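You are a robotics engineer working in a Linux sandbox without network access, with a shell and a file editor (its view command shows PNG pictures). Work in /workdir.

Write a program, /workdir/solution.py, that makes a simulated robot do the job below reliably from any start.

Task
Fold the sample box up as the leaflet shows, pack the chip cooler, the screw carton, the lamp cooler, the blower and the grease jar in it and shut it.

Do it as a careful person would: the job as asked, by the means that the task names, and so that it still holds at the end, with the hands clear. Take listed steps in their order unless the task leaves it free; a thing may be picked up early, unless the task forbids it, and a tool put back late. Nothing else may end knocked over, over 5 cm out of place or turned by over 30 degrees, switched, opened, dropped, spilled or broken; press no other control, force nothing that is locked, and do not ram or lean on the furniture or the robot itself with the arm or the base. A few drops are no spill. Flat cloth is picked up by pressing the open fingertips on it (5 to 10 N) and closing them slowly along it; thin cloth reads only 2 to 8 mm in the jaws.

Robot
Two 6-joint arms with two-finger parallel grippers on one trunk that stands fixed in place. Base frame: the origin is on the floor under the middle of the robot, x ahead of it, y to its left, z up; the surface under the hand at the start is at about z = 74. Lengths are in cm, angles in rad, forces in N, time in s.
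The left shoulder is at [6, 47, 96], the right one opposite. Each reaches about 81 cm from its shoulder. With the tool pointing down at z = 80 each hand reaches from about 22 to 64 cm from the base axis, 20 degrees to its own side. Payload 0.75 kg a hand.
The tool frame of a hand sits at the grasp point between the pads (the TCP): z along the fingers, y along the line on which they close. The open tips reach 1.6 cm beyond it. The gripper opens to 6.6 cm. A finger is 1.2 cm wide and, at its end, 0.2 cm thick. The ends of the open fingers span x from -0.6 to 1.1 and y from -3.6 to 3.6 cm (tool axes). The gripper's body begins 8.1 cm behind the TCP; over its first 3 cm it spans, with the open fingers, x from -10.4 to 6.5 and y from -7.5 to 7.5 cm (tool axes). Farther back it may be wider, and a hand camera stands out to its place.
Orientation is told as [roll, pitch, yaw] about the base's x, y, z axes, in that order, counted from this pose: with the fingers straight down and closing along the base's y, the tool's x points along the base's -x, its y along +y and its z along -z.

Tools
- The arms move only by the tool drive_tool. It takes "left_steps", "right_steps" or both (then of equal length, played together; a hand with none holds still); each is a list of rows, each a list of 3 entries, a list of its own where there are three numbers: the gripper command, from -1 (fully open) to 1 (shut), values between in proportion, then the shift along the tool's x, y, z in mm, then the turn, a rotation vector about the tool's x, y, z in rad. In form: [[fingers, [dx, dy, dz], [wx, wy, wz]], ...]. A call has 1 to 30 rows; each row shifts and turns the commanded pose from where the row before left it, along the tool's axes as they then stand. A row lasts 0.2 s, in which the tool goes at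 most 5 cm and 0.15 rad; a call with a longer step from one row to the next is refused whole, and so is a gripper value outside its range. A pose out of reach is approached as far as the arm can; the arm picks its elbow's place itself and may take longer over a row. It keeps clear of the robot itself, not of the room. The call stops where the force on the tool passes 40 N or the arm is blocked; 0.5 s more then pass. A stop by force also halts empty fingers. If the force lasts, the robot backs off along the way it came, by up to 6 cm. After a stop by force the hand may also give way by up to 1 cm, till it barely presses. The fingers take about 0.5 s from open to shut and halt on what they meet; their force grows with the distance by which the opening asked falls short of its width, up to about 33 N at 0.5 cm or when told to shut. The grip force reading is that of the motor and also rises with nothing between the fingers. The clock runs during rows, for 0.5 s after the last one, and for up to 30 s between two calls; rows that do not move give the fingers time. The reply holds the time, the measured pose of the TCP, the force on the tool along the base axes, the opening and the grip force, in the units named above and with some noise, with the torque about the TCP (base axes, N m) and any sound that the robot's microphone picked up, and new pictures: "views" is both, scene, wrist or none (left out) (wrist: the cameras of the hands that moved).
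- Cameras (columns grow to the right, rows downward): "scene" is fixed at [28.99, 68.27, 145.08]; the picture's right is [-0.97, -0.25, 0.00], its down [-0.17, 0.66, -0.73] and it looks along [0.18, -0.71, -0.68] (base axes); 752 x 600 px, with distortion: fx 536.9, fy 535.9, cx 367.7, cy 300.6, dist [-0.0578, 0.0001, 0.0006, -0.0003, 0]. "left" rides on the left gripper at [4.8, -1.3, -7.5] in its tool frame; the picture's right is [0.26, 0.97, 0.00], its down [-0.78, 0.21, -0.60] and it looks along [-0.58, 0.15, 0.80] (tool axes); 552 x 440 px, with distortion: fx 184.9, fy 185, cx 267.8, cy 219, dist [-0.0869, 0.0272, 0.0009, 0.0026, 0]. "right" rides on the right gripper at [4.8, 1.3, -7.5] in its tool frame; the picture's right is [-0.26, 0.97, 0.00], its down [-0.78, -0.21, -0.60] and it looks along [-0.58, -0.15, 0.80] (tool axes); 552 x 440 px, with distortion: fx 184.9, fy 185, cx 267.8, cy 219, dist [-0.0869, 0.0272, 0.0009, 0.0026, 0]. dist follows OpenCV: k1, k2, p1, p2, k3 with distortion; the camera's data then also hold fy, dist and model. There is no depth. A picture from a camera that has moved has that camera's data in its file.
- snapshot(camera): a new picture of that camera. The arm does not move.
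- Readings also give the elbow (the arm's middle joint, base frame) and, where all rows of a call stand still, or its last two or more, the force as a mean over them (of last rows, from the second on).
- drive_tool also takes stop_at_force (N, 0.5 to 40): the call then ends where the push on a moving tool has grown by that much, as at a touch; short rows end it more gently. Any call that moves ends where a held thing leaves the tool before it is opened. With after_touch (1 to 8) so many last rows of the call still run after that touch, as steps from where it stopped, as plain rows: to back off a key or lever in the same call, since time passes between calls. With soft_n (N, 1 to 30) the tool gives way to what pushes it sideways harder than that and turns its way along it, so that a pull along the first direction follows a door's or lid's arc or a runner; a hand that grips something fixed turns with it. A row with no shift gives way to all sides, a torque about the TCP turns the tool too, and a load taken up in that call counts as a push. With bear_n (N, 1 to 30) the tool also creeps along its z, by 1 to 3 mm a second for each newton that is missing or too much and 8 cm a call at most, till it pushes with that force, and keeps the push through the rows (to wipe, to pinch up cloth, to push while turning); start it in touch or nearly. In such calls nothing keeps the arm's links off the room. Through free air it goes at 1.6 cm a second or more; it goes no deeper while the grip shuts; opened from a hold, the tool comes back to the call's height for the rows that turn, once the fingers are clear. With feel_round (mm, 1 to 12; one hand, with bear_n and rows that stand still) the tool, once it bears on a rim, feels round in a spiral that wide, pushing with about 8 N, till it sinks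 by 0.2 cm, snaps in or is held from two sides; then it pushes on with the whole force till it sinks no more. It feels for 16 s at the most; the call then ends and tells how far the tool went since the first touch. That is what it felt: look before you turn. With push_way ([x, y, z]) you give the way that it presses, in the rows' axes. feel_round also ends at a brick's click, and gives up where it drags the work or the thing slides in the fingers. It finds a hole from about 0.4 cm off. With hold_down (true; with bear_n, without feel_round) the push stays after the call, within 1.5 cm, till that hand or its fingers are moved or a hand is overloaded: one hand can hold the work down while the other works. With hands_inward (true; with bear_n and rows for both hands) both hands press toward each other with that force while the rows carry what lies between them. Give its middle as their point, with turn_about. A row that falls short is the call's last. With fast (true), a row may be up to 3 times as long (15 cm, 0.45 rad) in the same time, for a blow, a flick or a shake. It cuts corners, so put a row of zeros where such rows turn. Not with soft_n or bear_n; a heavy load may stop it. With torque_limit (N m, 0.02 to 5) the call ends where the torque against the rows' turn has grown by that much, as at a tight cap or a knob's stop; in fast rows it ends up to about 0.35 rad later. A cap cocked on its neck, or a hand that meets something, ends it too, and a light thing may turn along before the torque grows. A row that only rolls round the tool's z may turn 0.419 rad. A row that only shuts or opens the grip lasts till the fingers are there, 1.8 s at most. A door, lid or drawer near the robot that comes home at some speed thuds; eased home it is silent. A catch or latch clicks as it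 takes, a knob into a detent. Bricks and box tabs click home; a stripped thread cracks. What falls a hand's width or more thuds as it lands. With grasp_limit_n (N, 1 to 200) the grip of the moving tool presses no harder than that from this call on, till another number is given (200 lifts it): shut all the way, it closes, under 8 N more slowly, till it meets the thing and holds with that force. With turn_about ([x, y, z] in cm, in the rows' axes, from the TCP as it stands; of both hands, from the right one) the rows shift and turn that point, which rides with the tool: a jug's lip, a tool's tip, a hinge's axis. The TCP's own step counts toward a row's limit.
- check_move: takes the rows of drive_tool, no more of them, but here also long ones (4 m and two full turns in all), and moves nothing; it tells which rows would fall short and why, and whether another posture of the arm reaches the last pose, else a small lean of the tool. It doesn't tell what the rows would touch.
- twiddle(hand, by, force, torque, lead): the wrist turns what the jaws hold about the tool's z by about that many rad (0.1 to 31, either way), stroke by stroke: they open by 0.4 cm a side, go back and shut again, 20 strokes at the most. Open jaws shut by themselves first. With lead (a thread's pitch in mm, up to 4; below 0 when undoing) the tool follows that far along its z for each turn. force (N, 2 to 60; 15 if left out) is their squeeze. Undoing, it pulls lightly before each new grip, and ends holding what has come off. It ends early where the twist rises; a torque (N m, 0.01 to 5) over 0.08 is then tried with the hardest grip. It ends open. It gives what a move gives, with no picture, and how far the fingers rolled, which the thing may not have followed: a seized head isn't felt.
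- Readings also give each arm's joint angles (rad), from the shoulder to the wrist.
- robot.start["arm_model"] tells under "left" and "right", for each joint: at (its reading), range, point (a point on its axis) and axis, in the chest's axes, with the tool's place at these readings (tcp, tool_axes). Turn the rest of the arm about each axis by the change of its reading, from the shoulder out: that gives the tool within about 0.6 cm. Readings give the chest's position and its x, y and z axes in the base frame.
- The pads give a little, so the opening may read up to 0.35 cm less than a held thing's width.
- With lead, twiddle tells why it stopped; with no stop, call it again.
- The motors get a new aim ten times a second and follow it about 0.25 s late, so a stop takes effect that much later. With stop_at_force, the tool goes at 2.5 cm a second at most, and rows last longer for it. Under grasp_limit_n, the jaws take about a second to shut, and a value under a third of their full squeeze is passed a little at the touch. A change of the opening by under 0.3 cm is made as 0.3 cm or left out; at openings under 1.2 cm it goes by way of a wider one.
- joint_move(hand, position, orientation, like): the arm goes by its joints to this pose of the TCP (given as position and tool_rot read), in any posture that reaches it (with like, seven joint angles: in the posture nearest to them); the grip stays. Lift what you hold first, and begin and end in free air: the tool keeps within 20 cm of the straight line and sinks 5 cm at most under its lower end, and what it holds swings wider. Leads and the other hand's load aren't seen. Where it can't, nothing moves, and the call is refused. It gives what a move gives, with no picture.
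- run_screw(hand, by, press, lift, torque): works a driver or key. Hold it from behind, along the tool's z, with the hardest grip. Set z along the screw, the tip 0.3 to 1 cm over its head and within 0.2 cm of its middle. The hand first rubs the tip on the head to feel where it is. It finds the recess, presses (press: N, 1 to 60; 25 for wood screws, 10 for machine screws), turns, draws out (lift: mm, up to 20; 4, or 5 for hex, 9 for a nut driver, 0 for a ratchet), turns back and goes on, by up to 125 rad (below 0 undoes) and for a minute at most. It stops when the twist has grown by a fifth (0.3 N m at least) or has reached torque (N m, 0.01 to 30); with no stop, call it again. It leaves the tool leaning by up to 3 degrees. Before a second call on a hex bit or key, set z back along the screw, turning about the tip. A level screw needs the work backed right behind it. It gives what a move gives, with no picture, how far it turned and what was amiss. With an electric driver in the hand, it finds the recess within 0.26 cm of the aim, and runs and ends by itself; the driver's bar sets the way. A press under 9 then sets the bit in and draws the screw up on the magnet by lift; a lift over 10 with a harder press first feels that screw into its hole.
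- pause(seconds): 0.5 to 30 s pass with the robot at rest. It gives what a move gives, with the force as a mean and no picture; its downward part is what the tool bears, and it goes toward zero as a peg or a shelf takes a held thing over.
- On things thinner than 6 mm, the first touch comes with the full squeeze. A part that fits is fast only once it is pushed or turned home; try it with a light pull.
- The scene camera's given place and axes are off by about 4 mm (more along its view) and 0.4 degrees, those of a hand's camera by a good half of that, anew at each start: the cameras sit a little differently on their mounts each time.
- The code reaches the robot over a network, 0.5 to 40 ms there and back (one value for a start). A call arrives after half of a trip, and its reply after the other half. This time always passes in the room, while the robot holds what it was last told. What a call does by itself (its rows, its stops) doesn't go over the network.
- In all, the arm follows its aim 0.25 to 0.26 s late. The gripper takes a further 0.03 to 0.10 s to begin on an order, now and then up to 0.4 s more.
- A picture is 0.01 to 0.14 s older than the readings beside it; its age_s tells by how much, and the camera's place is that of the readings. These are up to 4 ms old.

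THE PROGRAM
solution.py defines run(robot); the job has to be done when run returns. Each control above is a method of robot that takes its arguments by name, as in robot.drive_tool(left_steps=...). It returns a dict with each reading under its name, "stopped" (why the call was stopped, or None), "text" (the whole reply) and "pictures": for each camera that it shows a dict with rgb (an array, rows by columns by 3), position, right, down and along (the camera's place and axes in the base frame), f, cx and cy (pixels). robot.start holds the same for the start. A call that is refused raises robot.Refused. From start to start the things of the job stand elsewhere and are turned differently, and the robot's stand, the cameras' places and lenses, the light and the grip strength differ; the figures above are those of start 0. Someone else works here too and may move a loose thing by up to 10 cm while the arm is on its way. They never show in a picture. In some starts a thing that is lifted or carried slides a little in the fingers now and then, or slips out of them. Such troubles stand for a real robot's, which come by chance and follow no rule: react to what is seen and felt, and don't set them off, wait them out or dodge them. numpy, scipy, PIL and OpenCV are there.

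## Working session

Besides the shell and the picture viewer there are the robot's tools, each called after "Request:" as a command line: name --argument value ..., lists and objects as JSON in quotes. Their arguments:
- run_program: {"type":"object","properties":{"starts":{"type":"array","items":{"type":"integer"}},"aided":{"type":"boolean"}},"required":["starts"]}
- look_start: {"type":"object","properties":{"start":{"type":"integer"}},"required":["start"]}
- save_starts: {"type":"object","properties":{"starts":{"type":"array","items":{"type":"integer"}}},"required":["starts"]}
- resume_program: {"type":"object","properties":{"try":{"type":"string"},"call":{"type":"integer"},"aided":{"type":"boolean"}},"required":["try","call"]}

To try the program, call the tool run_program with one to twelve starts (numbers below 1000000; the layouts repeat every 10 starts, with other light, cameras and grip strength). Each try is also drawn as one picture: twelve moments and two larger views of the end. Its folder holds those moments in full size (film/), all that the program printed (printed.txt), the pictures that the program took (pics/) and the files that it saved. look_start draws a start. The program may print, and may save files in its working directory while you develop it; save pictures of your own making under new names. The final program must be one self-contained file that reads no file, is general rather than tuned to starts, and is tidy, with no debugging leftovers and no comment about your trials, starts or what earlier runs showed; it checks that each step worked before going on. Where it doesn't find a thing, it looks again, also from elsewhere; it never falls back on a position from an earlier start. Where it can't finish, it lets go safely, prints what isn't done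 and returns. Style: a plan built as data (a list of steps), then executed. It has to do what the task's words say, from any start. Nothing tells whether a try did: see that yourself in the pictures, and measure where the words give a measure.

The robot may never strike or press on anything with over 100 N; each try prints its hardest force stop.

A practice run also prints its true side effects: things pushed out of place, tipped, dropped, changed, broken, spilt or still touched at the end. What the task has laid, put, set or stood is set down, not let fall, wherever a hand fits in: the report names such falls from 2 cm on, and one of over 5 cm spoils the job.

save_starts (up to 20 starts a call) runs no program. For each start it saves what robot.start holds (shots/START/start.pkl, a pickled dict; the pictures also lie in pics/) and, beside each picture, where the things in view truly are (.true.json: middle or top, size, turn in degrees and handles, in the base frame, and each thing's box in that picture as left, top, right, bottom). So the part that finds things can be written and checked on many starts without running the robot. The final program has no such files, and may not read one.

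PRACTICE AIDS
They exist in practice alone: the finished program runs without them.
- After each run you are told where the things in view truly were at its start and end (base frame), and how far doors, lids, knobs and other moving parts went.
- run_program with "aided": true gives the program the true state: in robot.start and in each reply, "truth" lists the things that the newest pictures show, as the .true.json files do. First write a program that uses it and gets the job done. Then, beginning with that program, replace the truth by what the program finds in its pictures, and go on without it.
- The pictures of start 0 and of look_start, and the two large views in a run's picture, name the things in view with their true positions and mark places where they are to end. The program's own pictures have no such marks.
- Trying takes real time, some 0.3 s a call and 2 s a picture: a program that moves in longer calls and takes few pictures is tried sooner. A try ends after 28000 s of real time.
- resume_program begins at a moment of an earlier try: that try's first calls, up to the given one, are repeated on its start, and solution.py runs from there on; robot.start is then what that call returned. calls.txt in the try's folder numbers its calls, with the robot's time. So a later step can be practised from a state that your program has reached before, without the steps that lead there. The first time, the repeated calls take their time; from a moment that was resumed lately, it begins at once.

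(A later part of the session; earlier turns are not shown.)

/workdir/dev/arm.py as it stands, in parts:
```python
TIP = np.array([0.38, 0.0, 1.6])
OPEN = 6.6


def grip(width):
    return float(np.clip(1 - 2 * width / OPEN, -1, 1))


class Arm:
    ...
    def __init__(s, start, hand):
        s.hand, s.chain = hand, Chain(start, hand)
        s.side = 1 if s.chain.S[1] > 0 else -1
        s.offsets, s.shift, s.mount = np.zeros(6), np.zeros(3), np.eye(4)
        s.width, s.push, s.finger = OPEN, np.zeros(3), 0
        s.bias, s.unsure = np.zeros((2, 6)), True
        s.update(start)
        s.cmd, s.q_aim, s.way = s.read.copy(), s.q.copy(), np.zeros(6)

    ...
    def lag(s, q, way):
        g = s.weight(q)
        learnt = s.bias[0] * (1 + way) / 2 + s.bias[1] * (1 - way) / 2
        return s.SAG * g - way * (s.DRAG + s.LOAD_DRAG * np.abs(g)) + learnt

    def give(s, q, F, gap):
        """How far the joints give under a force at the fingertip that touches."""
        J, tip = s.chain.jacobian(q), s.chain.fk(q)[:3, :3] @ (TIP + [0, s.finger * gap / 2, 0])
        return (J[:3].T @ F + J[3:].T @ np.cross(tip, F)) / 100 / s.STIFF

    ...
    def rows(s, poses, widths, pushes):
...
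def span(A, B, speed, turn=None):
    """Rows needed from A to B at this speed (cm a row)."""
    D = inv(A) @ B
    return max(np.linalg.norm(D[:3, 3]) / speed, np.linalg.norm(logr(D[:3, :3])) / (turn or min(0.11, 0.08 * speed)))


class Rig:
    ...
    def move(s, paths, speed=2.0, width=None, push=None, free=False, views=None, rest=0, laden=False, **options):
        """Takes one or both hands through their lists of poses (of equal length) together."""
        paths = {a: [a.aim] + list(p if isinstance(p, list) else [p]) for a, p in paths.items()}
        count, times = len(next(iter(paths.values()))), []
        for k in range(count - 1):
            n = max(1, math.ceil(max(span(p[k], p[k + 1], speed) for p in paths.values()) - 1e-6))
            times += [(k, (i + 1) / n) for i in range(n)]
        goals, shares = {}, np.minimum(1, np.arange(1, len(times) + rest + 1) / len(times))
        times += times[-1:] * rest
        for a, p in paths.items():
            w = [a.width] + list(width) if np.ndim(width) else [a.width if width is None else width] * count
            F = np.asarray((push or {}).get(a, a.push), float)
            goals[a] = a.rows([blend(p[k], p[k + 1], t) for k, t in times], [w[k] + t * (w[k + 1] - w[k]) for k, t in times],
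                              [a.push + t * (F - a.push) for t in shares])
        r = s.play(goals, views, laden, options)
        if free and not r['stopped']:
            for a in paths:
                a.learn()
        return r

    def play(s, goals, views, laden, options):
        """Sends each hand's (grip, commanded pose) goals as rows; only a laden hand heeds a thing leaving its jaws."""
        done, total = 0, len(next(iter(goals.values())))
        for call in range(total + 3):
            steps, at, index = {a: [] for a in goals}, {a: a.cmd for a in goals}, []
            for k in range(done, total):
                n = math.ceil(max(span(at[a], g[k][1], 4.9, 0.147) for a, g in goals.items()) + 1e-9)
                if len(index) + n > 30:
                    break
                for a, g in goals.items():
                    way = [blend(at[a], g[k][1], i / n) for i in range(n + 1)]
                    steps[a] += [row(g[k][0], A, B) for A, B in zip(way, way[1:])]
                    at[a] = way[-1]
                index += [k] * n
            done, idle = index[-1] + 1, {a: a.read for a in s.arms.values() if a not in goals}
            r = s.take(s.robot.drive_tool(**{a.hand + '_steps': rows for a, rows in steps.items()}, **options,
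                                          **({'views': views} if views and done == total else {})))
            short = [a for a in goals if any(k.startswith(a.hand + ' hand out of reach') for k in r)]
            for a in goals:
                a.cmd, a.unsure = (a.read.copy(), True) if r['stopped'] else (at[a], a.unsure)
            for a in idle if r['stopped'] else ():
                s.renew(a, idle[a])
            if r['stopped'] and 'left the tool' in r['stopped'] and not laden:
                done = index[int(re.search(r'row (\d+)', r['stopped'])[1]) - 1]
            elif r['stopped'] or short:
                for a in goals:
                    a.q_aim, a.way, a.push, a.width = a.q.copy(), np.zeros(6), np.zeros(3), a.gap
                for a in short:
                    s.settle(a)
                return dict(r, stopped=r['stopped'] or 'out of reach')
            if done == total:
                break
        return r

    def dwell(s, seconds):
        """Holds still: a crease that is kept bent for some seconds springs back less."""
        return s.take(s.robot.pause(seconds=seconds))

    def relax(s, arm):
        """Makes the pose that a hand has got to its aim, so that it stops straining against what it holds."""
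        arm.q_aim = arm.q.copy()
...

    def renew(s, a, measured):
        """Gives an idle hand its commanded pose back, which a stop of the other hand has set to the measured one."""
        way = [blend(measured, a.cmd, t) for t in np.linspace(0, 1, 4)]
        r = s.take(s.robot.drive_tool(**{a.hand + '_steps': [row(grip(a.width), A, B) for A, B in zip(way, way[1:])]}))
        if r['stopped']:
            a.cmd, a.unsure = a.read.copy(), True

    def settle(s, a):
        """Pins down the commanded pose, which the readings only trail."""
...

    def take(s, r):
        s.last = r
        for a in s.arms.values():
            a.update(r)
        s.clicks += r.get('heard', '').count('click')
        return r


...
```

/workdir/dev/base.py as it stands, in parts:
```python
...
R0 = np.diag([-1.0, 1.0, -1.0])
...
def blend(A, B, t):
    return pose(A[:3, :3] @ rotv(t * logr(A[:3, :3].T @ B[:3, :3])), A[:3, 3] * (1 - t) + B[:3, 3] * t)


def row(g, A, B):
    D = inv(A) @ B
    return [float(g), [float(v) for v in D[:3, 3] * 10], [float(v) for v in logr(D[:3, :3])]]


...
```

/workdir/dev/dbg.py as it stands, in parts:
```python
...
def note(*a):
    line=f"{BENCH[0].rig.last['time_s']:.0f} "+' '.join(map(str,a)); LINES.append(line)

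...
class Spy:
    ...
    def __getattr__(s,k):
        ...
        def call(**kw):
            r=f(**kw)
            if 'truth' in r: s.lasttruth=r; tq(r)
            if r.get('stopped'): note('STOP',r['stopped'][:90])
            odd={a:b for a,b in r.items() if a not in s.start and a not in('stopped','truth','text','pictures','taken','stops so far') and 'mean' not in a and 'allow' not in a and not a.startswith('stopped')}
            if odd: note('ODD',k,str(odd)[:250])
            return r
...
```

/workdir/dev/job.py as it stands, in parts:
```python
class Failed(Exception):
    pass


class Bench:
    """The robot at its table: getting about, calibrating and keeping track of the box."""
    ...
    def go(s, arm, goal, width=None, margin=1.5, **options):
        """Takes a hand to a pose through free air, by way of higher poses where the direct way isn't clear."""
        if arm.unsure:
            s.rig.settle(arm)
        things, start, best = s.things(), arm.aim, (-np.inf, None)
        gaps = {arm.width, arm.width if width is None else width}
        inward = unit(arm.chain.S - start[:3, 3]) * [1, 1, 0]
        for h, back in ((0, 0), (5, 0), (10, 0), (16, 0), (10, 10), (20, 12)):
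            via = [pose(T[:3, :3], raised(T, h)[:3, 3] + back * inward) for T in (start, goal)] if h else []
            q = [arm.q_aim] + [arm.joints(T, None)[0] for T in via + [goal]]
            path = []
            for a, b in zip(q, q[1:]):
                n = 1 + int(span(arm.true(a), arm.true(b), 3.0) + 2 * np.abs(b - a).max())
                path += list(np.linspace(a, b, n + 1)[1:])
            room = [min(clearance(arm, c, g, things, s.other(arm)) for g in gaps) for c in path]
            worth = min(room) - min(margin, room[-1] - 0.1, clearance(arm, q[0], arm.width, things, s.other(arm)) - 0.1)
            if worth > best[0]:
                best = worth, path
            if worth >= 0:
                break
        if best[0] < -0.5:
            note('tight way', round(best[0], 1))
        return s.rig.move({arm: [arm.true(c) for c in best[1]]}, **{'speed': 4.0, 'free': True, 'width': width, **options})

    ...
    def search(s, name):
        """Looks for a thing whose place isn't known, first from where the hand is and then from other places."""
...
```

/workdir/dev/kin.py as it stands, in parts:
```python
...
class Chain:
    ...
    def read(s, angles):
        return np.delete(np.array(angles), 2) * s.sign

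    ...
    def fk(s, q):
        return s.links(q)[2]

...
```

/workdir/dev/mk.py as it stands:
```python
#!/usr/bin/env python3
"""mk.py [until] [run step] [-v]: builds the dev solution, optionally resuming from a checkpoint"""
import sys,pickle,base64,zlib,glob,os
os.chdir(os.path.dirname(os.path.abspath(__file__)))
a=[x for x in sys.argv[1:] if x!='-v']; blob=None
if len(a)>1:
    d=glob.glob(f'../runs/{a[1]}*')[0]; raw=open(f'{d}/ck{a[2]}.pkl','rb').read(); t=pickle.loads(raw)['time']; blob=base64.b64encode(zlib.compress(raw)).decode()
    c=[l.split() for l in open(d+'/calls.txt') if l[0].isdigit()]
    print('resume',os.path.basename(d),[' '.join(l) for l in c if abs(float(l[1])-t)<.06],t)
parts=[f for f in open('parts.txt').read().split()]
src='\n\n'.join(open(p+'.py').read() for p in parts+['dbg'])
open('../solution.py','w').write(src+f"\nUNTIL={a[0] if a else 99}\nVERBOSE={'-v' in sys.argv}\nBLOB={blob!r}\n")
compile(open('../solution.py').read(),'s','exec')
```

```bash
cd /workdir/dev; cat kin.py cam.py model.py see.py track.py
```

```text
def rz(a):
    c, s = math.cos(a), math.sin(a)
    return np.array([[c, -s, 0], [s, c, 0], [0, 0, 1.0]])


def ry(a):
    c, s = math.cos(a), math.sin(a)
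    return np.array([[c, 0, s], [0, 1.0, 0], [-s, 0, c]])


def wrap(a):
    return (a + math.pi) % (2 * math.pi) - math.pi


class Chain:
    """Kinematics of one arm: waist, shoulder, elbow, forearm roll, wrist pitch, wrist roll."""
    CRANK = 0.196

    def __init__(s, start, hand):
        m = start['arm_model'][hand]
        P = np.array(m['point'])
        s.S = P[1] + [0, 0, round(start['chest position'][2], 1)]
        s.L = [np.linalg.norm(P[3] - P[1]), np.linalg.norm(P[5] - P[3]), np.linalg.norm(np.array(m['tcp']) - P[5])]
        k = math.copysign(1, m['axis'][0][2])
        s.sign = np.array([k, 1, 1, k, 1, k])
        s.range = np.sort(np.delete(np.array(m['range']), 2, 0) * s.sign[:, None], 1)

    def read(s, angles):
        return np.delete(np.array(angles), 2) * s.sign

    def links(s, q):
        Z = rz(q[0])
        E = s.S + Z @ ry(q[1] + s.CRANK)[:, 2] * s.L[0]
        F = Z @ ry(q[1] + q[2])
        W = E + F[:, 2] * s.L[1]
        G = F @ rz(q[3])
        R = G @ ry(q[4]) @ rz(q[5])
        return E, W, pose(R, W + R[:, 2] * s.L[2]), np.array([[0, 0, 1], Z[:, 1], Z[:, 1], F[:, 2], G[:, 1], R[:, 2]])

    def fk(s, q):
        return s.links(q)[2]

    def jacobian(s, q):
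        E, W, T, A = s.links(q)
        return np.vstack([np.cross(A, T[:3, 3] - np.array([s.S, s.S, E, W, W, W])).T, A.T])

    def ik(s, T, near=None):
        """Joint angles for a tool pose, and by how much (cm) it lies beyond the arm's reach."""
        w = T[:3, 3] - T[:3, 2] * s.L[2] - s.S
        az, r, d = math.atan2(w[1], w[0]), math.hypot(w[0], w[1]), np.linalg.norm(w)
        over = d - (s.L[0] + s.L[1])
        d = min(d, s.L[0] + s.L[1] - 1e-3)
        a = math.atan2(r, w[2])
        a1 = a - math.acos(np.clip((s.L[0] ** 2 + d * d - s.L[1] ** 2) / (2 * s.L[0] * d), -1, 1))
        a2 = a + math.acos(np.clip((s.L[1] ** 2 + d * d - s.L[0] ** 2) / (2 * s.L[1] * d), -1, 1))
        M = (rz(az) @ ry(a2)).T @ T[:3, :3]
        p, r1, r2 = math.acos(np.clip(M[2, 2], -1, 1)), math.atan2(M[1, 2], M[0, 2]), math.atan2(M[2, 1], -M[2, 0])
        q = np.array([az, a1 - s.CRANK, a2 - a1 + s.CRANK, r1, p, r2])
        if near is not None:
            alt = q * [1, 1, 1, 1, -1, 1] + [0, 0, 0, math.pi, 0, math.pi]
            both = [near + wrap(c - near) for c in (q, alt)]
            q = min(both, key=lambda c: np.abs(c - near).sum())
        return q, over
class Cam:
    def __init__(s, p):
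        s.rgb = p.get('rgb')
        R = np.column_stack([p['right'], p['down'], p['along']])
        u, _, vt = np.linalg.svd(R)
        s.T = pose(u @ vt, p['position'])
        s.K = np.array([[p['f'], 0, p['cx']], [0, p.get('fy', p['f']), p['cy']], [0, 0, 1.0]])
        s.d = np.array(p.get('dist', np.zeros(5)), float)

    def pix(s, Pc):
        z = np.maximum(Pc[..., 2], 1e-3)
        x, y = Pc[..., 0] / z, Pc[..., 1] / z
        r2 = np.minimum(x * x + y * y, 6.0)
        k1, k2, p1, p2, k3 = s.d
        g = 1 + r2 * (k1 + r2 * (k2 + r2 * k3))
        return np.stack([s.K[0, 0] * (x * g + 2 * p1 * x * y + p2 * (r2 + 2 * x * x)) + s.K[0, 2],
                         s.K[1, 1] * (y * g + p1 * (r2 + 2 * y * y) + 2 * p2 * x * y) + s.K[1, 2]], -1)

    def proj(s, P):
        return s.pix(xf(inv(s.T), P))

    def rays(s, uv):
        uv = np.asarray(uv, float).reshape(-1, 1, 2)
        n = cv2.undistortPointsIter(uv, s.K, s.d, None, None, (3, 30, 1e-7)).reshape(-1, 2)
        return np.c_[n, np.ones(len(n))] @ s.T[:3, :3].T

    def on_plane(s, uv, z):
        d = s.rays(uv)
        return s.T[:3, 3] + d * ((z - s.T[2, 3]) / d[:, 2])[:, None]
TABLE = 74.0
CARD = 0.28
HX, HY, WALL = 10.15, 8.65, 5.12


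def mirrored(pts):
    return [(-x, y) for x, y in pts]


def whole(pts):
    return pts + mirrored(pts)[::-1]


SIDE = [(HX, -8.33), (15.27, -8.33), (15.27, 8.33), (HX, 8.33)]
EAR = [(10.45, 8.33), (15.08, 8.33), (15.08, 12.4), (14.2, 14.2), (10.45, 14.2)]
FRONT_EAR = [(10.45, -8.33), (15.08, -8.33), (15.08, -12.5), (14.2, -14.35), (10.45, -14.35)]
WING = [(9.65, 14.35), (10.9, 14.7), (12.2, 15.8), (13.97, 19.0), (13.97, 27.7), (9.65, 29.48)]
# name: (parent, a point on the crease, the way the panel runs from it, outline on the flat blank)
PANELS = {
    'base': (None, None, None, whole([(HX, -HY), (HX, HY)])),
    'near': ('base', (-HX, 0), (-1, 0), mirrored(SIDE)),
    'far': ('base', (HX, 0), (1, 0), SIDE),
    'near_front': ('near', (0, -8.33), (0, -1), mirrored(FRONT_EAR)),
    'far_front': ('far', (0, -8.33), (0, -1), FRONT_EAR),
    'near_back': ('near', (0, 8.33), (0, 1), mirrored(EAR)),
    'far_back': ('far', (0, 8.33), (0, 1), EAR),
    'front': ('base', (0, -HY), (0, -1), whole([(10.22, -13.77), (10.22, -HY)])),
    'rim': ('front', (0, -13.77), (0, -1), whole([(9.9, -14.44), (9.9, -13.77)])),
    'inner': ('rim', (0, -14.44), (0, -1), whole([(9.75, -19.42), (9.75, -14.44)])),
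    'back': ('base', (0, HY), (0, 1), whole([(HX, HY), (HX, 13.77)])),
    'lid': ('back', (0, 13.77), (0, 1), whole([(9.65, 13.77), (9.65, 30.05)])),
    'near_wing': ('lid', (-9.65, 0), (-1, 0), mirrored(WING)),
    'far_wing': ('lid', (9.65, 0), (1, 0), WING),
    'tuck': ('lid', (0, 30.05), (0, 1), whole([(9.15, 30.05), (8.0, 34.35)])),
}
NAMES = list(PANELS)
IX = {n: i for i, n in enumerate(NAMES)}
SLOT = [(3.8, -8.2), (7.4, -8.2), (7.4, -7.78), (3.8, -7.78)]


def outline(name):
    P = np.array(PANELS[name][3], float)
    Q = np.roll(P, -1, 0)
    return P if np.sum(P[:, 0] * Q[:, 1] - P[:, 1] * Q[:, 0]) > 0 else P[::-1]


OUTLINES = [outline(n) for n in NAMES]


def panel_frames(B, q):
    """Where each panel's flat coordinates lie, for base pose B and crease angles q (degrees)."""
    F = [B]
    for i, n in enumerate(NAMES[1:], 1):
        parent, p, d, _ = PANELS[n]
        a = rad(q[i])
        c, s = math.cos(a), math.sin(a)
        u, w = np.array([d[0], d[1], 0.0]), np.array([0, 0, 1.0])
        R = np.eye(3) + (c - 1) * (np.outer(u, u) + np.outer(w, w)) + s * (np.outer(w, u) - np.outer(u, w))
        p = np.array([p[0], p[1], 0.0])
        F.append(F[IX[parent]] @ pose(R, p - R @ p))
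    return np.array(F)


def edge_samples(gap=0.6):
    """Points on the cut edges (kind 0) and creases (kind 1): panel, x, y, outward x, y, kind."""
    out = []
    for i, P in enumerate(OUTLINES):
        for a, b in zip(P, np.roll(P, -1, 0)):
            L = np.linalg.norm(b - a)
            t = (b - a) / L
            n = np.array([t[1], -t[0]])
            k = max(1, int(L / gap))
            for f in (np.arange(k) + 0.5) / k:
                p = a + f * (b - a)
                other = [j for j, Q in enumerate(OUTLINES) if j != i and within(Q, (p + 0.03 * n)[None])[0]]
                if NAMES[i] == 'inner' and n[1] < -0.9 and 3.95 < abs(p[0]) < 7.3:
                    p = p + 0.3 * n
                out.append([i, *p, *n, other[0] if other else -1])
    for sx in (1, -1):
        for x in np.arange(4.05, 7.2, 0.5):
            out += [[0, sx * x, SLOT[0][1], 0, 1, -1], [0, sx * x, SLOT[2][1], 0, -1, -1]]
        out += [[0, sx * SLOT[0][0], -7.97, sx, 0, -1], [0, sx * SLOT[1][0], -7.97, -sx, 0, -1]]
    return np.array(out)


def within(P, pts, margin=0.0):
    E = np.roll(P, -1, 0) - P
    N = np.c_[E[:, 1], -E[:, 0]] / np.linalg.norm(E, axis=1)[:, None]
    return np.all(pts @ N.T - np.sum(N * P, 1) < margin, axis=1)


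EDGES = edge_samples()


def box_pose(x, y, yaw):
    return pose(rotv([0, 0, rad(yaw)]), [x, y, TABLE + CARD / 2])
class View(Cam):
    """A picture with the maps that tell card from table, and the arm's joints when it was taken."""

    def __init__(s, p, arm=None):
        super().__init__(p)
        f = cv2.GaussianBlur(s.rgb.astype(np.float32), (0, 0), 0.7)
        s.white, s.light = f.min(2), f.max(2)
        s.green = np.clip(((f[..., 1] - f[..., 0]) / (f[..., 1] + 10) - 0.12) / 0.12, 0, 1) * np.clip((f[..., 1] - 25) / 15, 0, 1)
        s.card = np.clip((s.white - 70) / 50, 0, 1) * (1 - s.green) - s.green
        s.arm, s.given = arm, s.T.copy()
        if arm:
            s.q, s.gap, s.seat = arm.q.copy(), arm.gap, inv(arm.read) @ s.given

    def sees(s, P):
        Pc = xf(inv(s.T), P)
        uv = s.pix(Pc)
        inside = np.all((uv > 4) & (uv < np.array(s.white.shape[::-1]) - 5), -1)
        return uv, inside & (Pc[..., 2] > 1.5) & (np.hypot(Pc[..., 0], Pc[..., 1]) < 2.2 * Pc[..., 2])

    def normals(s, P, along, out):
        """Pixels of edge points, and the edge's outward normal in the picture."""
        uv = s.proj(P)
        t = s.proj(P + 0.02 * along) - uv
        n = np.c_[t[:, 1], -t[:, 0]] / (np.linalg.norm(t, axis=1)[:, None] + 1e-9)
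        return uv, n * np.sign(np.sum(n * (s.proj(P + 0.02 * out) - uv), 1))[:, None]


def sample(img, uv):
    return map_coordinates(img, [uv[..., 1], uv[..., 0]], order=1, mode='nearest')


def find_steps(img, uv, n, reach, gate=None):
    """Strongest fall of brightness along each normal: its pixel and its height."""
    t = np.arange(-reach - 1, reach + 1.1, 0.5)
    S = uv[:, None] + t[None, :, None] * n[:, None]
    v = sample(img, S)
    fall = v[:, :-4] - v[:, 4:]
    worth = fall if gate is None else fall * sample(gate, S[:, 2:-2] + 2.5 * n[:, None])
    k, i = np.clip(worth.argmax(1), 1, fall.shape[1] - 2), np.arange(len(uv))
    a, b, c = fall[i, k - 1], fall[i, k], fall[i, k + 1]
    off = t[2:-2][k] + 0.5 * np.clip((c - a) / (2 * (2 * b - a - c) + 1e-6), -1, 1)
    return uv + off[:, None] * n, worth[i, k]


CUT = EDGES[EDGES[:, 5] < 0]
FLAT = np.c_[CUT[:, 1:3], np.full(len(CUT), CARD / 2)]
FLAT_OUT = np.c_[CUT[:, 3:5], np.zeros(len(CUT))]
FLAT_ALONG = np.cross([0, 0, 1.0], FLAT_OUT)


def blank_score(view, B, band):
    """How well a flat blank at B has card inside its outline and table outside."""
    total = 0
    for sign in (1, -1):
        uv, ok = view.sees(xf(B, FLAT - sign * band * FLAT_OUT))
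        uv = np.rint(uv[ok]).astype(int)
        total += sign * view.card[uv[:, 1], uv[:, 0]].sum()
    return total


def find_blank(view):
    """The flat blank's place, searched for over the whole table."""
    best = []
    for yaw in range(-60, 61, 5):
        best += [(blank_score(view, box_pose(x, y, yaw), 1.5), x, y, yaw) for x in range(30, 62, 2) for y in range(-20, 26, 2)]
    p = np.array(max(best)[1:], float)
    steps = np.array(list(np.ndindex(5, 5, 5))) - 2.0
    for size in (0.6, 0.25):
        p = max(p + steps * size * [1, 1, 2.5], key=lambda c: blank_score(view, box_pose(*c), 1.5 * size))
    return p


def sight_blank(view, B, turn):
    """The camera's pose against the flat blank and the weight of that measurement, or None."""
    start, pivot = view.T.copy(), pose(np.eye(3), -view.seat[:3, :3].T @ view.seat[:3, 3] if view.arm else [0, 0, 0])
    steps = np.array(list(np.ndindex(7, 7, 7))) / 3 - 1
    for size in (turn, turn / 3):
        T = view.T
        trials = [T @ pivot @ pose(rotv(w * size), [0, 0, 0]) @ inv(pivot) for w in steps]
        view.T = max(trials, key=lambda C: blank_score(view, T @ inv(C) @ B, 0.3 + 8 * size))
    P, along, out = xf(B, FLAT), FLAT_ALONG @ B[:3, :3].T, FLAT_OUT @ B[:3, :3].T
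    for reach in (12, 8, 5, 3, 2):
        uv, n = view.normals(P, along, out)
        hit, height = find_steps(view.white, uv, n, reach, view.green)
        ok, T = (height > 30) & view.sees(P)[1], view.T
        if ok.sum() < 45:
            return None

        def residuals(x):
            miss = np.sum((view.pix(xf(inv(T @ nudge(x)), P[ok])) - hit[ok]) * n[ok], 1)
            return np.r_[miss, unnudge(inv(start) @ T @ nudge(x)) * [10, 10, 10, 0.5, 0.5, 0.5]]
        fit = least_squares(residuals, np.zeros(6), loss='cauchy', f_scale=max(0.5, reach / 5))
        view.T = T @ nudge(fit.x)
    if np.median(np.abs(fit.fun)) > 0.4:
        return None
    spread = np.linalg.inv(fit.jac.T @ fit.jac) + np.diag([0.001] * 3 + [0.03] * 3) ** 2
    return inv(B) @ view.T, np.linalg.cholesky(np.linalg.inv(spread)).T


def finger_outline(gap):
    """Points on the fingertips' outline as a hand's camera sees it, and the way it runs (tool frame)."""
    P, along = [], []
    for side in (1, -1):
        a, b = np.array([-0.154, side * gap / 2, 1.6]), np.array([0.906, side * gap / 2, 1.6])
        for p, q in [(a + [-0.3, 0, -1.6], a), (a, b), (b, b + [0.2, side * 1.1, -1.6])]:
            P += [p + (q - p) * t for t in np.linspace(0.2, 0.8, 5)]
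            along += [side * (q - p)] * 5
    return np.array(P), np.array(along)


def sight_fingers(views):
    """Where the open fingertips' outline lies in a hand's pictures: points, pixels and normals."""
    view, P, along = views[0], *finger_outline(OPEN)
    light = np.percentile([v.light for v in views], 75, axis=0)
    shift = np.zeros(3)
    for reach in (8, 5, 3, 2):
        def pixels(x, Q=P):
            return view.pix(xf(inv(view.seat), Q) - x)
        uv = pixels(shift)
        t = pixels(shift, P + 0.01 * along) - uv
        n = np.c_[-t[:, 1], t[:, 0]] / np.linalg.norm(t, axis=1)[:, None]
        hit, height = find_steps(light, uv, n, reach)
        ok = height > 20
        shift = least_squares(lambda x: np.r_[np.sum((pixels(x) - hit) * n, 1)[ok], x], shift, loss='soft_l1', f_scale=0.5).x
    return P[ok], hit[ok], n[ok]


def calibrate(arms, sights, fingers, place):
    """Fits the blank's place and each arm's joint offsets, shift and camera mount to all sightings."""
    prior = np.array([0.015, 0.015, 0.015, 0.05, 0.05, 0.08, 0.4, 0.4, 0.15, 0.005, 0.005, 0.005, 0.25, 0.25, 0.35])

    def apply(x):
        for a, p in zip(arms, x[3:].reshape(-1, 15) * prior):
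            a.offsets, a.shift, a.mount = p[:6], p[6:9], nudge(p[9:])
        return box_pose(*(place + x[:3]))

    def residuals(x):
        B, out = apply(x), [x[3:]]
        for view, C, weight in sights:
            if view.arm:
                out.append(weight @ unnudge(inv(B @ C) @ view.arm.true(view.q) @ view.seat @ view.arm.mount))
            else:
                out.append(unnudge(inv(view.given) @ B @ C) / [0.007, 0.007, 0.007, 0.4, 0.4, 0.7])
        for view, (P, hit, n) in fingers:
            out.append(np.sum((view.pix(xf(inv(view.seat @ view.arm.mount), P)) - hit) * n, 1) / 0.8)
        return np.concatenate(out)
    x = least_squares(residuals, np.zeros(3 + 15 * len(arms)), diff_step=None, x_scale=1.0).x
    x = least_squares(residuals, x, loss='soft_l1', f_scale=2.0).x
    apply(x)
    return place + x[:3]
def sides_of(P):
    return [(P[k % len(P)], P[(k + 1) % len(P)]) for k in range(6)]


FACES = np.array([[[[*a, z], [*b, z]] for a, b in sides_of(P)] for P in OUTLINES for z in (-CARD / 2, CARD / 2)])
OWNER = np.repeat(np.arange(len(NAMES)), 2)


def cut_edges():
    """The blank's cut edges, which are brown: panel, both ends and the outward normal."""
    out = []
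    for i, P in enumerate(OUTLINES):
        for a, b in sides_of(P)[:len(P)]:
            n = unit([b[1] - a[1], a[0] - b[0]])
            if not any(within(Q, ((a + b) / 2 + 0.03 * n)[None])[0] for Q in OUTLINES):
                out.append([i, *a, 0, *b, 0, *n, 0])
    out = np.array(out)
    return out[:, 0].astype(int), out[:, 1:].reshape(-1, 3, 3)


CUT_OWNER, CUT_LINES = cut_edges()


def units(V):
    return V / (np.linalg.norm(V, axis=-1, keepdims=True) + 1e-12)


def cover(F, eye, rays):
    """How deep (rad) each ray lies within the box's silhouette; below zero it misses the box."""
    M = F[OWNER]
    V = np.einsum('fij,fekj->kefi', M[:, :3, :3], FACES) + M[:, :3, 3] - eye
    N = units(np.cross(V[0], V[1])) * np.sign(np.sum(M[:, :3, 2] * V[0, 0], 1))[:, None]
    return (N.astype(np.float32).reshape(-1, 3) @ rays.T).reshape(6, len(M), -1).min(0).max(0)


def off_cut(F, eye, rays):
    """How far (rad) each ray passes from the nearest cut edge that faces the camera."""
    M = F[CUT_OWNER]
    A, B, out = np.einsum('fij,fkj->kfi', M[:, :3, :3], CUT_LINES)
    A, B = A + M[:, :3, 3] - eye, B + M[:, :3, 3] - eye
    facing = np.sum(out * units(A + B), 1) < 0.1
    A, B = units(A[facing]), units(B[facing])
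    N = units(np.cross(A, B))
    beyond = np.minimum(0, np.minimum(np.cross(N, A) @ rays.T, np.cross(B, N) @ rays.T))
    return np.hypot(N @ rays.T, beyond).min(0, initial=1.0)


class Sight:
    """What a picture tells of the box: rays to card and table, to their boundary and to brown edges."""

    def __init__(s, view):
        s.view, s.eye, s.pixel = view, view.T[:3, 3], 1 / view.K[0, 0]
        f = cv2.GaussianBlur(view.rgb.astype(np.float32), (0, 0), 1.0)
        rows, cols = np.mgrid[4:f.shape[0] - 4:7, 4:f.shape[1] - 4:7].reshape(2, -1)
        label, (rays, near) = view.card[rows, cols], s.cast(np.c_[cols, rows])
        keep = near & (np.abs(label) > 0.5)
        s.grid, s.label = rays[keep], label[keep]
        tint = f[..., 1] - f[..., 0]
        uv, n = s.ridges(np.hypot(*np.gradient(tint)), tint, 4.0)
        inside = uv - 4 * n
        good = (sample(view.green, uv + 3 * n) > 0.8) & (sample(view.card, inside) > 0.3) & (sample(view.light, uv - 2 * n) > 70)
        uv, n = [v[good][::1 + good.sum() // 600] for v in (uv, n)]
        (s.edge, near), beyond = s.cast(uv), s.cast(uv + 2 * n)[0]
        s.edge, s.beyond = s.edge[near], beyond[near]
        s.band = np.linalg.norm(s.edge - s.beyond, axis=1)
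        warm = (f[..., 0] - f[..., 2]) / (f[..., 0] + 20)
        thin = cv2.morphologyEx(np.maximum(warm, -0.03), cv2.MORPH_TOPHAT, np.ones((13, 13), np.uint8))
        crest = (thin > 0.08) & (view.light > 50) & (view.white < 220) & (thin >= 0.9 * cv2.dilate(thin, np.ones((3, 3), np.uint8)))
        uv = np.argwhere(crest)[:, ::-1]
        s.brown = s.cast(uv[::1 + len(uv) // 400])[0]

    def cast(s, uv):
        """Unit rays through pixels, and whether they meet the table where the work goes on."""
        d = units(s.view.rays(uv)) if len(uv) else np.zeros((0, 3))
        P = s.eye + d * ((TABLE - s.eye[2]) / np.minimum(d[:, 2], -1e-3))[:, None]
        return d.astype(np.float32), (P[:, 0] > 30.3) & (P[:, 0] < np.where(np.abs(P[:, 1]) < 24, 65, 72)) & (np.abs(P[:, 1]) < 61)

    @staticmethod
    def ridges(slope, tint, least):
        """Pixels where the tint changes fastest, and the way in which it grows."""
        at = np.argwhere(slope > least)
        uv = at[:, ::-1].astype(float)
        n = units(np.stack(np.gradient(tint)[::-1], -1)[at[:, 0], at[:, 1]])
        a, b, c = [sample(slope, uv + k * n) for k in (-1, 0, 1)]
        top = (b >= a) & (b > c)
        return (uv + n * ((c - a) / (2 * (2 * b - a - c) + 1e-6))[:, None])[top], n[top]

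    def score(s, F, blur):
        near = np.exp(-(off_cut(F, s.eye, s.brown) / blur) ** 2).sum()
        return s.label[cover(F, s.eye, s.grid) > 0].sum() + 0.15 * near

    def misses(s, F):
        return np.r_[cover(F, s.eye, s.beyond) + s.band, off_cut(F, s.eye, s.brown)] / s.pixel


class Box:
    """The box's place (x, y, yaw) and its crease angles, as last seen or expected."""

    def __init__(s, place):
        s.state = np.r_[place, np.zeros(len(NAMES))]
        s.doubt = np.zeros(len(s.state))

    def __getitem__(s, name):
        return s.state[3 + IX[name]]

    def expect(s, name, angle, doubt):
        s.state[3 + IX[name]], s.doubt[3 + IX[name]] = angle, doubt

    @property
    def pose(s):
        return box_pose(*s.state[:3])

    def frames(s, state=None, **angles):
        state = (s.state if state is None else state).copy()
        for name, angle in angles.items():
            state[3 + IX[name]] = angle
        return panel_frames(box_pose(*state[:3]), state[3:])

    def fit(s, sights, slid=1.5):
        """Fits the state to the sights; returns how many boundary points agree with it, and their share."""
        s.doubt[:3] = slid, slid, 3 * slid
        free, start = np.flatnonzero(s.doubt > 0), s.state.copy()
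        doubt = s.doubt[free]

        def state(x):
            full = start.copy()
            full[free] += x * doubt
            return full

        def worth(x, blur):
            F = s.frames(state(x))
            return sum(v.score(F, blur) for v in sights) - 1.5 * x @ x
        x = np.zeros(len(free))
        for size, blur in ((0.7, 0.06), (0.5, 0.05), (0.25, 0.03), (0.1, 0.02)):
            for k in np.flatnonzero(np.r_[[True] * 3, doubt[3:] > 4]):
                steps = np.linspace(-3, 3, 7 + 2 * int(size * doubt[k] / 6))
                x = max((x + size * j * np.eye(len(x))[k] for j in steps), key=lambda c: worth(c, blur))
        for scale in (4.0, 1.5, 0.8):
            def residuals(c):
                F = s.frames(state(c))
                m = np.concatenate([v.misses(F) for v in sights]) / scale
                return np.r_[0.5 * m / np.sqrt(1 + m * m / 4), c]
            x = least_squares(residuals, x, jac=lambda c: slopes(residuals, c, 0.004), max_nfev=8).x
        J = slopes(residuals, x, 0.02)
        s.state, s.spread = state(x), np.zeros(len(start))
        s.spread[free] = np.sqrt(np.diag(np.linalg.inv(J.T @ J))) * doubt
        s.doubt[free] = np.clip(3 * s.spread[free], 2, doubt)
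        F = s.frames()
        m = np.abs(np.concatenate([v.misses(F)[:len(v.edge)] for v in sights]))
        return np.sum(m < 2), np.sum(m < 2) / max(1, np.sum(m < 20))


def slopes(f, x, step):
    y = f(x)
    return np.array([(f(x + step * e) - y) / step for e in np.eye(len(x))]).T
```

```bash
cd /workdir/dev; rm -f an1*.py an2*.py; cp -r . /tmp/dev_bak_1230; cat nn n sm; W=150 ./nn 100 15 20 | cut -c1-170; tail -5 ../runs/100_start6/calls.txt
```

```text
#!/bin/bash
# nn RUN [from [to]]: compact notes between steps
d=$(ls -d /workdir/runs/$1* | tail -1)
sed -n "/== ${2:-0} /,/== ${3:-99} /p" $d/notes.txt | sed -E 's/np.float64//g; s/  */ /g; s/\[ /[/g; s/ \]/]/g; s/ fW1( |$)/ /; s/stopped in row/row/; s/: the force on the tool passed its limit at 40 N.*//; s/look#([0-9]+ [0-9]+ [0-9.]+) \[[^]]*\]/look\1/; s/ (nF|fF|nB|fB)(8[5-9]|9[0-2])//g; s/ n8[89] f8[89]//g; s/ F(89|90) R(7[6-9]|8[01]) I(9[89]|10[0-4])//g' | cut -c1-${W:-170}
#!/bin/bash
# prints notes of the latest (or given) run
d=$(ls -d /workdir/runs/${1:-}* | tail -1); echo $d; cut -c1-${W:-190} $d/notes.txt | sed 's/np.float64//g; s/  */ /g; s/\[ /[/g; s/ \]/]/g; s/stopped in row/row/; s/: the force on the tool passed its limit at 40 N.*//'
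#!/usr/bin/env python3
"""sm RUN: one line a start: time of each step, stops, failure"""
import sys,glob,re
for d in sorted(glob.glob(f'/workdir/runs/{sys.argv[1]}*')):
    L=open(d+'/notes.txt').read().splitlines(); out=[]; steps=[(i,l) for i,l in enumerate(L) if ' == ' in l]
    for (i,l),(j,m) in zip(steps,steps[1:]+[(len(L),L[-1])]):
        st=sum('STOP row' in x or 'STOP stopped' in x for x in L[i:j] if 'left the tool' not in x)
        out.append(f"{l.split()[2]}:{int(m.split()[0])-int(l.split()[0])}"+'!'*st)
    p=open(d+'/printed.txt').read().strip().splitlines()
    print(d.split('/')[-1],' '.join(out[2:]),p[-1][:90] if p else '')
570 == 15 fold_flap near_wing 84
570 press right 0.4 tilt 22 gap 1.7
585 look5 307 1.00 K31 L15 T6 | d[0. -0.2 -0.5] n90 f89 K27 L20 T1
589 held r tip[-2. 2.9 0.3] err[0. -0.1 -0.1] gap0.0 g18.8 F[7. 11. 20.] n90 f89 K27 L20 T1 [41.2 -1.4 1.] 
589 flap near_wing True -1 0.0
591 look6 241 0.93 K29 L16 T4 | d[0.1 -0.2 -0.7] n90 f89 K27 L20 T1
595 pinched l tip[-12.2 21.7 10.9] err[0.2 -0. -0.1] gap0.19 g25.2 F[-10. 5. 4.] o19/75.81 n90 f89 K26 L20 T1 [41.2 -1.4 1.] 
608 turned l tip[-8.6 20.2 12.3] err[-0.4 0.3 -0.3] gap0.19 g24.5 F[-11. 8. 3.] o19/75.81 n90 f89 K28 L17 nW117 T-14 [41.2 -1.5 1.] 
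614 look7 347 0.99 K31 L12 nW68 T3 | d[0.1 -0.2 -0.7] n90 f89 K30 L17 nW69 T-1
614 flap near_wing False -1 0.0
620 look8 205 0.91 K32 L12 nW68 T-1 | d[0.1 -0.2 -0.7] n90 f89 K30 L17 nW69 T-1
624 square l tip[-8.4 21.4 11.5] err[0. 0.1 0.1] gap6.32 g0.5 F[-11. 3. 3.] o19/75.82 n90 f89 K29 L15 nW85 T-1 [41.2 -1.5 1.] 
626 half l tip[-7.8 20.8 11.9] err[-0.1 -0.1 0.1] gap3.5 g1.1 F[-6. 2. -8.] o19/75.82 n90 f89 K28 L19 nW125 [41.2 -1.5 1.] 
626 STOP row 7 (left hand): the held thing left the tool; the commanded pose is now the 
638 squeezed l tip[-7.2 20.9 11.9] err[-0. -0.5 0.6] gap1.4 g3.5 F[-1. -2. -7.] o9/75.83 n90 f89 K31 L17 nW160 [41.2 -1.6 0.] 
642 look9 195 0.86 K31 L13 nW95 | d[0.1 -0.2 0.1] n90 f89 K29 L17 nW96 
642 == 16 fold_flap far_wing 84
642 flap far_wing True -1 0.2
647 look10 278 0.83 K31 L14 nW95 T1 | d[0.1 -0.1 -0.] n90 f89 K29 L17 nW96 
651 pinched l tip[12.2 21.5 10.6] err[-0.2 -0.2 -0.4] gap0.19 g25.1 F[7. -1. 4.] o11/75.81 n90 f89 K28 L17 nW96 [41.2 -1.6 0.] 
665 turned l tip[8.1 19.9 12.5] err[-0.2 -0.1 -0.3] gap0.19 g25.0 F[8. -4. -6.] o12/75.84 n90 f89 K32 L12 nW96 fW119 [41.1 -1.6 1.] 
670 look11 265 0.99 K30 L13 nW95 fW69 T2 | d[0.1 -0.1 -0.6] n90 f89 K30 L14 nW96 fW70
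670 flap far_wing False -1 0.0
676 look12 281 0.78 K31 L13 nW95 fW69 | d[0.1 -0.1 -0.4] n90 f89 K30 L14 nW96 fW70
680 square l tip[8.3 21.1 11.3] err[-0.2 -0.1 -0.2] gap6.32 g0.1 F[17. -3. -6.] o12/75.81 n90 f89 K30 L14 nW96 fW82 [41.1 -1.6 1.] 
682 half l tip[8. 20.9 11.8] err[0.3 -0. -0.] gap3.53 g1.4 F[3. 0. -8.] o12/75.83 n90 f89 K30 L16 nW96 fW114 [41. -1.5 1.] 
682 STOP row 7 (left hand): the held thing left the tool; the commanded pose is now the 
694 squeezed l tip[7.4 20.9 12.4] err[0.2 -0.5 1.] gap1.36 g4.4 F[8. -5. -9.] o12/75.82 n90 f89 K35 L13 nW96 fW154 [40.9 -1.4 2.] 
698 look13 274 0.78 K31 L15 nW95 fW91 | d[0.1 -0.2 -0.3] n90 f89 K31 L13 nW96 fW92
698 == 17 fold_flap tuck 45
698 flap tuck True -1 0.0
702 look14 233 0.84 K31 L15 nW95 fW91 | d[0.2 -0.2 -0.2] n90 f89 K31 L13 nW96 fW92
706 pinched l tip[-0.2 25.7 15.5] err[-0.2 0.1 -0.2] gap0.19 g25.0 F[-1. 2. 3.] o13/75.83 n90 f89 K30 L16 nW96 fW92 [40.9 -1.4 2.] 
718 turned l tip[-0. 26. 11.4] err[-0. -0.2 0.] gap0.19 g24.8 F[-6. 7. 2.] o12/75.83 n90 f89 K14 L19 nW96 fW92 T101 [40.9 -1.5 2.] 
722 look15 316 0.99 K23 L13 nW95 fW91 T63 | d[0.1 0.1 -0.3] n90 f89 K20 L18 nW96 fW92 T59
722 == 18 release
727 == 19 pack chip cooler
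727 look16 132 0.97 K24 L13 nW95 fW92 T61 | d[0.2 -0.2 -0.1] n90 f89 K20 L18 nW96 fW92 T59
727 grip chip cooler 1.4 take 0.0 tilt 0 across 180 [36.2 -4.4 74.3 91.9]
734 at r tip[-3. -22.8 1.2] err[0.5 0.3 0.9] gap6.6 g0.0 F[2. 2. 4.] n90 f89 K20 L18 nW96 fW92 T59 [40.9 -1.5 2.] 
736 look17 125 1.00 K24 L14 nW95 fW92 T61 | d[0.2 -0.2 0.] n90 f89 K20 L18 nW96 fW92 T59
736 grip chip cooler 1.4 take 0.0 tilt 0 across 180 [36.2 -4.4 74.3 92.]
740 at r tip[-3.1 -22.7 1.4] err[0.4 0.3 1.] gap6.6 g0.0 F[3. 2. 5.] n90 f89 K20 L18 nW96 fW92 T59 [40.9 -1.5 2.] 
742 look18 132 1.00 K24 L14 nW95 fW93 T60 | d[0.2 -0.2 0.1] n90 f89 K20 L18 nW96 fW92 T59
742 grip chip cooler 1.4 take 0.0 tilt 0 across 180 [36.2 -4.4 74.3 92.1]
747 at r tip[-3.2 -22.8 1.3] err[0.3 0.3 0.9] gap6.6 g0.0 F[-0. -0. 4.] n90 f89 K20 L18 nW96 fW92 T59 [40.9 -1.5 2.] 
748 look19 152 1.00 K24 L14 nW95 fW92 T60 | d[0.2 -0.2 0.1] n90 f89 K20 L18 nW96 fW92 T59
748 grip chip cooler 1.4 take 0.0 tilt 0 across 180 [36.2 -4.5 74.3 92.1]
753 at r tip[-3.2 -22.7 1.3] err[0.4 0.4 0.9] gap6.6 g0.1 F[2. 1. 5.] n90 f89 K20 L18 nW96 fW92 T59 [40.9 -1.5 2.] 
754 look#20 120 1.00 x10 [41.1 -1.7 2.] K24 L14 nW95 fW92 T60 | d[0.2 -0.2 0.] n90 f89 K20 L18 nW96 fW92 T59
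754 grip chip cooler 1.4 take 0.0 tilt 0 across 180 [36.2 -4.4 74.3 92.]
761 at r tip[-3.2 -22.7 1.2] err[0.4 0.4 0.9] gap6.6 g0.1 F[2. 1. 5.] n90 f89 K20 L18 nW96 fW92 T59 [40.9 -1.5 2.] 
762 look21 126 1.00 K24 L14 nW95 fW92 T60 | d[0.2 -0.2 0.] n90 f89 K20 L18 nW96 fW92 T59
762 grip chip cooler 1.4 take 0.0 tilt 0 across 180 [36.2 -4.5 74.3 92.]
767 at r tip[-3.3 -22.7 1.3] err[0.3 0.4 0.9] gap6.6 g0.0 F[0. 0. 5.] n90 f89 K20 L18 nW96 fW92 T59 [40.9 -1.5 2.] 
769 look22 131 1.00 K24 L15 nW95 fW92 T60 | d[0.2 -0.2 0.] n90 f89 K20 L18 nW96 fW92 T59
769 grip chip cooler 1.4 take 0.0 tilt 0 across 180 [36.2 -4.5 74.3 92.]
774 at r tip[-3.3 -22.8 1.4] err[0.3 0.3 1.1] gap6.6 g0.2 F[-2. -1. 5.] n90 f89 K20 L18 nW96 fW92 T59 [40.9 -1.5 2.] 
775 look23 134 1.00 K24 L15 nW95 fW92 T60 | d[0.2 -0.2 0.1] n90 f89 K20 L18 nW96 fW92 T59
775 grip chip cooler 1.4 take 0.0 tilt 0 across 180 [36.2 -4.4 74.3 92.1]
780 at r tip[-3.2 -22.7 1.4] err[0.4 0.4 1.] gap6.6 g0.1 F[3. 3. 5.] n90 f89 K20 L18 nW96 fW92 T59 [40.9 -1.5 2.] 
432 776.7 s snapshot
433 778.1 s drive_tool
434 778.1 s snapshot
435 779.7 s drive_tool
436 781.1 s drive_tool
```

```bash
cd /workdir/dev; python - <<'E'
import re
a=open('arm.py').read()
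a=a.replace('''TIP = np.array([0.38, 0.0, 1.6])
OPEN = 6.6
''','''TIP = np.array([0.38, 0.0, 1.6])
OPEN = 6.6


class Failed(Exception):
    pass
''')
i=a.index('    def play(s'); j=a.index('    def dwell(s')
a=a[:i]+'''    def play(s, goals, views, laden, options):
        """Sends each hand's (grip, commanded pose) goals as rows. A stop is a failure, but a laden hand is told of it instead."""
        done, total = 0, len(next(iter(goals.values())))
        for call in range(total + 3):
            steps, at, index = {a: [] for a in goals}, {a: a.cmd for a in goals}, []
            for k in range(done, total):
                n = math.ceil(max(span(at[a], g[k][1], 4.9, 0.147) for a, g in goals.items()) + 1e-9)
                if len(index) + n > 30:
                    break
                for a, g in goals.items():
                    way = [blend(at[a], g[k][1], i / n) for i in range(n + 1)]
                    steps[a] += [row(g[k][0], A, B) for A, B in zip(way, way[1:])]
                    at[a] = way[-1]
                index += [k] * n
            done = index[-1] + 1
            r = s.take(s.robot.drive_tool(**{a.hand + '_steps': rows for a, rows in steps.items()}, **options,
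                                          **({'views': views} if views and done == total else {})))
            for a in goals:
                a.cmd = at[a]
                if r['stopped'] or any(k.startswith(a.hand + ' hand out of reach') for k in r):
                    s.command(a, a.resting())
            for a in s.arms.values():
                if r['stopped'] and a not in goals:
                    s.command(a, a.cmd)
            if r['stopped'] and 'left the tool' in r['stopped'] and not laden:
                done = index[int(re.search(r'row (\\d+)', r['stopped'])[1]) - 1]
            elif r['stopped'] or any(np.linalg.norm(a.cmd[:3, 3] - at[a][:3, 3]) > 4 for a in goals):
                for a in goals:
                    a.q_aim, a.way, a.push, a.width = a.q.copy(), np.zeros(6), np.zeros(3), min(a.gap, OPEN) if a.width else 0
                if laden:
                    return dict(r, stopped=r['stopped'] or 'out of reach')
                raise Failed('a hand was stopped on its way')
            if done == total:
                break
        return r

    def command(s, a, T):
        """Sets a hand's commanded pose outright, for the start, a stop or a row out of reach leave it only roughly known."""
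        angles = Rot.from_matrix(T[:3, :3] @ R0).as_euler('xyz')
        try:
            r = s.robot.joint_move(hand=a.hand, position=T[:3, 3].tolist(), orientation=angles.tolist(), like=list(s.last[a.hand + '_joint angles']))
            a.unsure = bool(r['stopped'])
        except s.robot.Refused as e:
            note('refused', str(e)[:200])
            way = [blend(a.resting(), T, t) for t in np.linspace(0, 1, 4)]
            r = s.robot.drive_tool(**{a.hand + '_steps': [row(grip(a.width), A, B) for A, B in zip(way, way[1:])]})
            a.unsure = True
        s.take(r)
        a.cmd = a.resting() if r['stopped'] else T

'''+a[j:]
i=a.index('    def renew(s'); j=a.index('    def take(s')
a=a[:i]+a[j:]
a=a.replace('''    def give(s, q, F, gap):''','''    def resting(s):
        """The commanded pose at which the arm stays where it is without pushing."""
        return s.chain.fk(s.q - s.lag(s.q, np.zeros(6)))

    def give(s, q, F, gap):''')
a=a.replace("s.cmd, s.q_aim, s.way = s.read.copy(), s.q.copy(), np.zeros(6)","s.cmd, s.q_aim, s.way = s.resting(), s.q.copy(), np.zeros(6)")
a=a.replace("        if free and not r['stopped']:\n","        if free:\n")
open('arm.py','w').write(a)
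j=open('job.py').read()
j=j.replace('''class Failed(Exception):
    pass


''','')
j=j.replace("            s.rig.settle(arm)\n","            s.rig.command(arm, arm.cmd)\n")
open('job.py','w').write(j)
d=open('dbg.py').read()
d=d.replace("if r.get('stopped'): note('STOP',r['stopped'][:90])","if r.get('stopped'): note('STOP',k,r['stopped'][:70],np.round(r['left_force']),np.round(r['right_force']))")
open('dbg.py','w').write(d)
E
./mk.py 99 100_start6 15
```

```text
resume 100_start6 ['301 569.8 s drive_tool'] 569.8
```

Request:
resume_program --try "100_start6" --call 301 --aided true

```text
start 6: the program ran to its end; ended at 913 s after 200 calls; force stops 0; side effects: none; picture: runs/101_start6/film.png
truly, at the start (base frame, cm): sample box middle [46.0, 6.7, 74.1], turned -11.0 degrees; chip cooler middle [38.1, -25.0, 75.2], turned -96.0 degrees; sample box inside top [46.1, 6.9, 74.3], turned -11.0 degrees; screw carton middle [50.5, -34.7, 75.1], turned -117.0 degrees; lamp cooler middle [48.2, -24.3, 75.2], turned -84.0 degrees; blower middle [61.3, -17.0, 75.0], turned -97.0 degrees; grease jar middle [57.6, -36.2, 75.4], turned -120.0 degrees; sample box left side middle [33.6, 9.2, 74.1], turned to 0.0 degrees (shut 90.0, open 0.0); sample box left front ear middle [31.4, -1.8, 74.1], turned to -0.0 degrees (shut 90.0, open 0.0); sample box front wall middle [43.8, -4.3, 74.1], turned to -0.0 degrees (shut 90.0, open 0.0); sample box wall top middle [43.3, -7.1, 74.1], turned to -0.0 degrees (shut 90.0, open 0.0); sample box inner wall middle [42.7, -9.9, 74.1], turned to -0.0 degrees (shut 90.0, open 0.0); sample box left back ear middle [35.8, 20.2, 74.1], turned to 0.0 degrees (shut 90.0, open 0.0); sample box back wall middle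 [48.3, 17.7, 74.1], turned to -0.0 degrees (shut 90.0, open 0.0); sample box right side middle [58.5, 4.2, 74.1], turned to 0.0 degrees (shut 90.0, open 0.0); sample box right front ear middle [56.3, -6.8, 74.1], turned to -0.0 degrees (shut 90.0, open 0.0)
truly, at the end (base frame, cm): sample box inside top [41.1, -1.3, 74.3], turned 1.0 degrees; sample box wall top middle [41.2, -9.8, 79.3], turned to 80.6 degrees (shut 90.0, open 0.0); sample box inner wall middle [41.2, -9.4, 76.9], turned to 98.5 degrees (shut 90.0, open 0.0); sample box front wall middle [41.2, -10.1, 76.7], turned to 89.5 degrees (shut 90.0, open 0.0); sample box back wall middle [41.0, 7.3, 76.7], turned to 89.0 degrees (shut 90.0, open 0.0); sample box lid flap middle [41.2, -9.0, 76.5], turned to 86.7 degrees (shut 90.0, open 0.0); sample box lid middle [41.1, -0.9, 78.9], turned to 93.3 degrees (shut 90.0, open 0.0); sample box left lid wing middle [31.5, -1.3, 76.9], turned to 94.6 degrees (shut 90.0, open 0.0); sample box right lid wing middle [50.8, -1.0, 76.9], turned to 90.0 degrees (shut 90.0, open 0.0); sample box right side middle [51.3, -1.3, 76.7], turned to 89.5 degrees (shut 90.0, open 0.0); sample box left side middle [30.9, -1.6, 76.7], turned to 89.7 degrees (shut 90.0, open 0.0); sample box leaflet middle [77.2, 1.3, 87.3], turned -89.0 degrees
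truly, parts that move: sample box left side turns from 90 (shut) to 0 (open) degrees: 0 at the start, 0 to 90 on the way, 89.7 at the end; sample box left front ear turns from 90 (shut) to 0 (open) degrees: -0 at the start, -0 to 89.6 on the way, 89.6 at the end; sample box front wall turns from 90 (shut) to 0 (open) degrees: -0 at the start, -0 to 90.5 on the way, 89.5 at the end; sample box wall top turns from 90 (shut) to 0 (open) degrees: -0 at the start, -0 to 82.2 on the way, 80.6 at the end; sample box inner wall turns from 90 (shut) to 0 (open) degrees: -0 at the start, -0 to 121 on the way, 98.5 at the end; sample box left back ear turns from 90 (shut) to 0 (open) degrees: 0 at the start, 0 to 90 on the way, 89.5 at the end; sample box back wall turns from 90 (shut) to 0 (open) degrees: -0 at the start, -1 to 90.5 on the way, 89 at the end; sample box right side turns from 90 (shut) to 0 (open) degrees: 0 at the start, 0 to 89.5 on the way, 89.5 at the end
```

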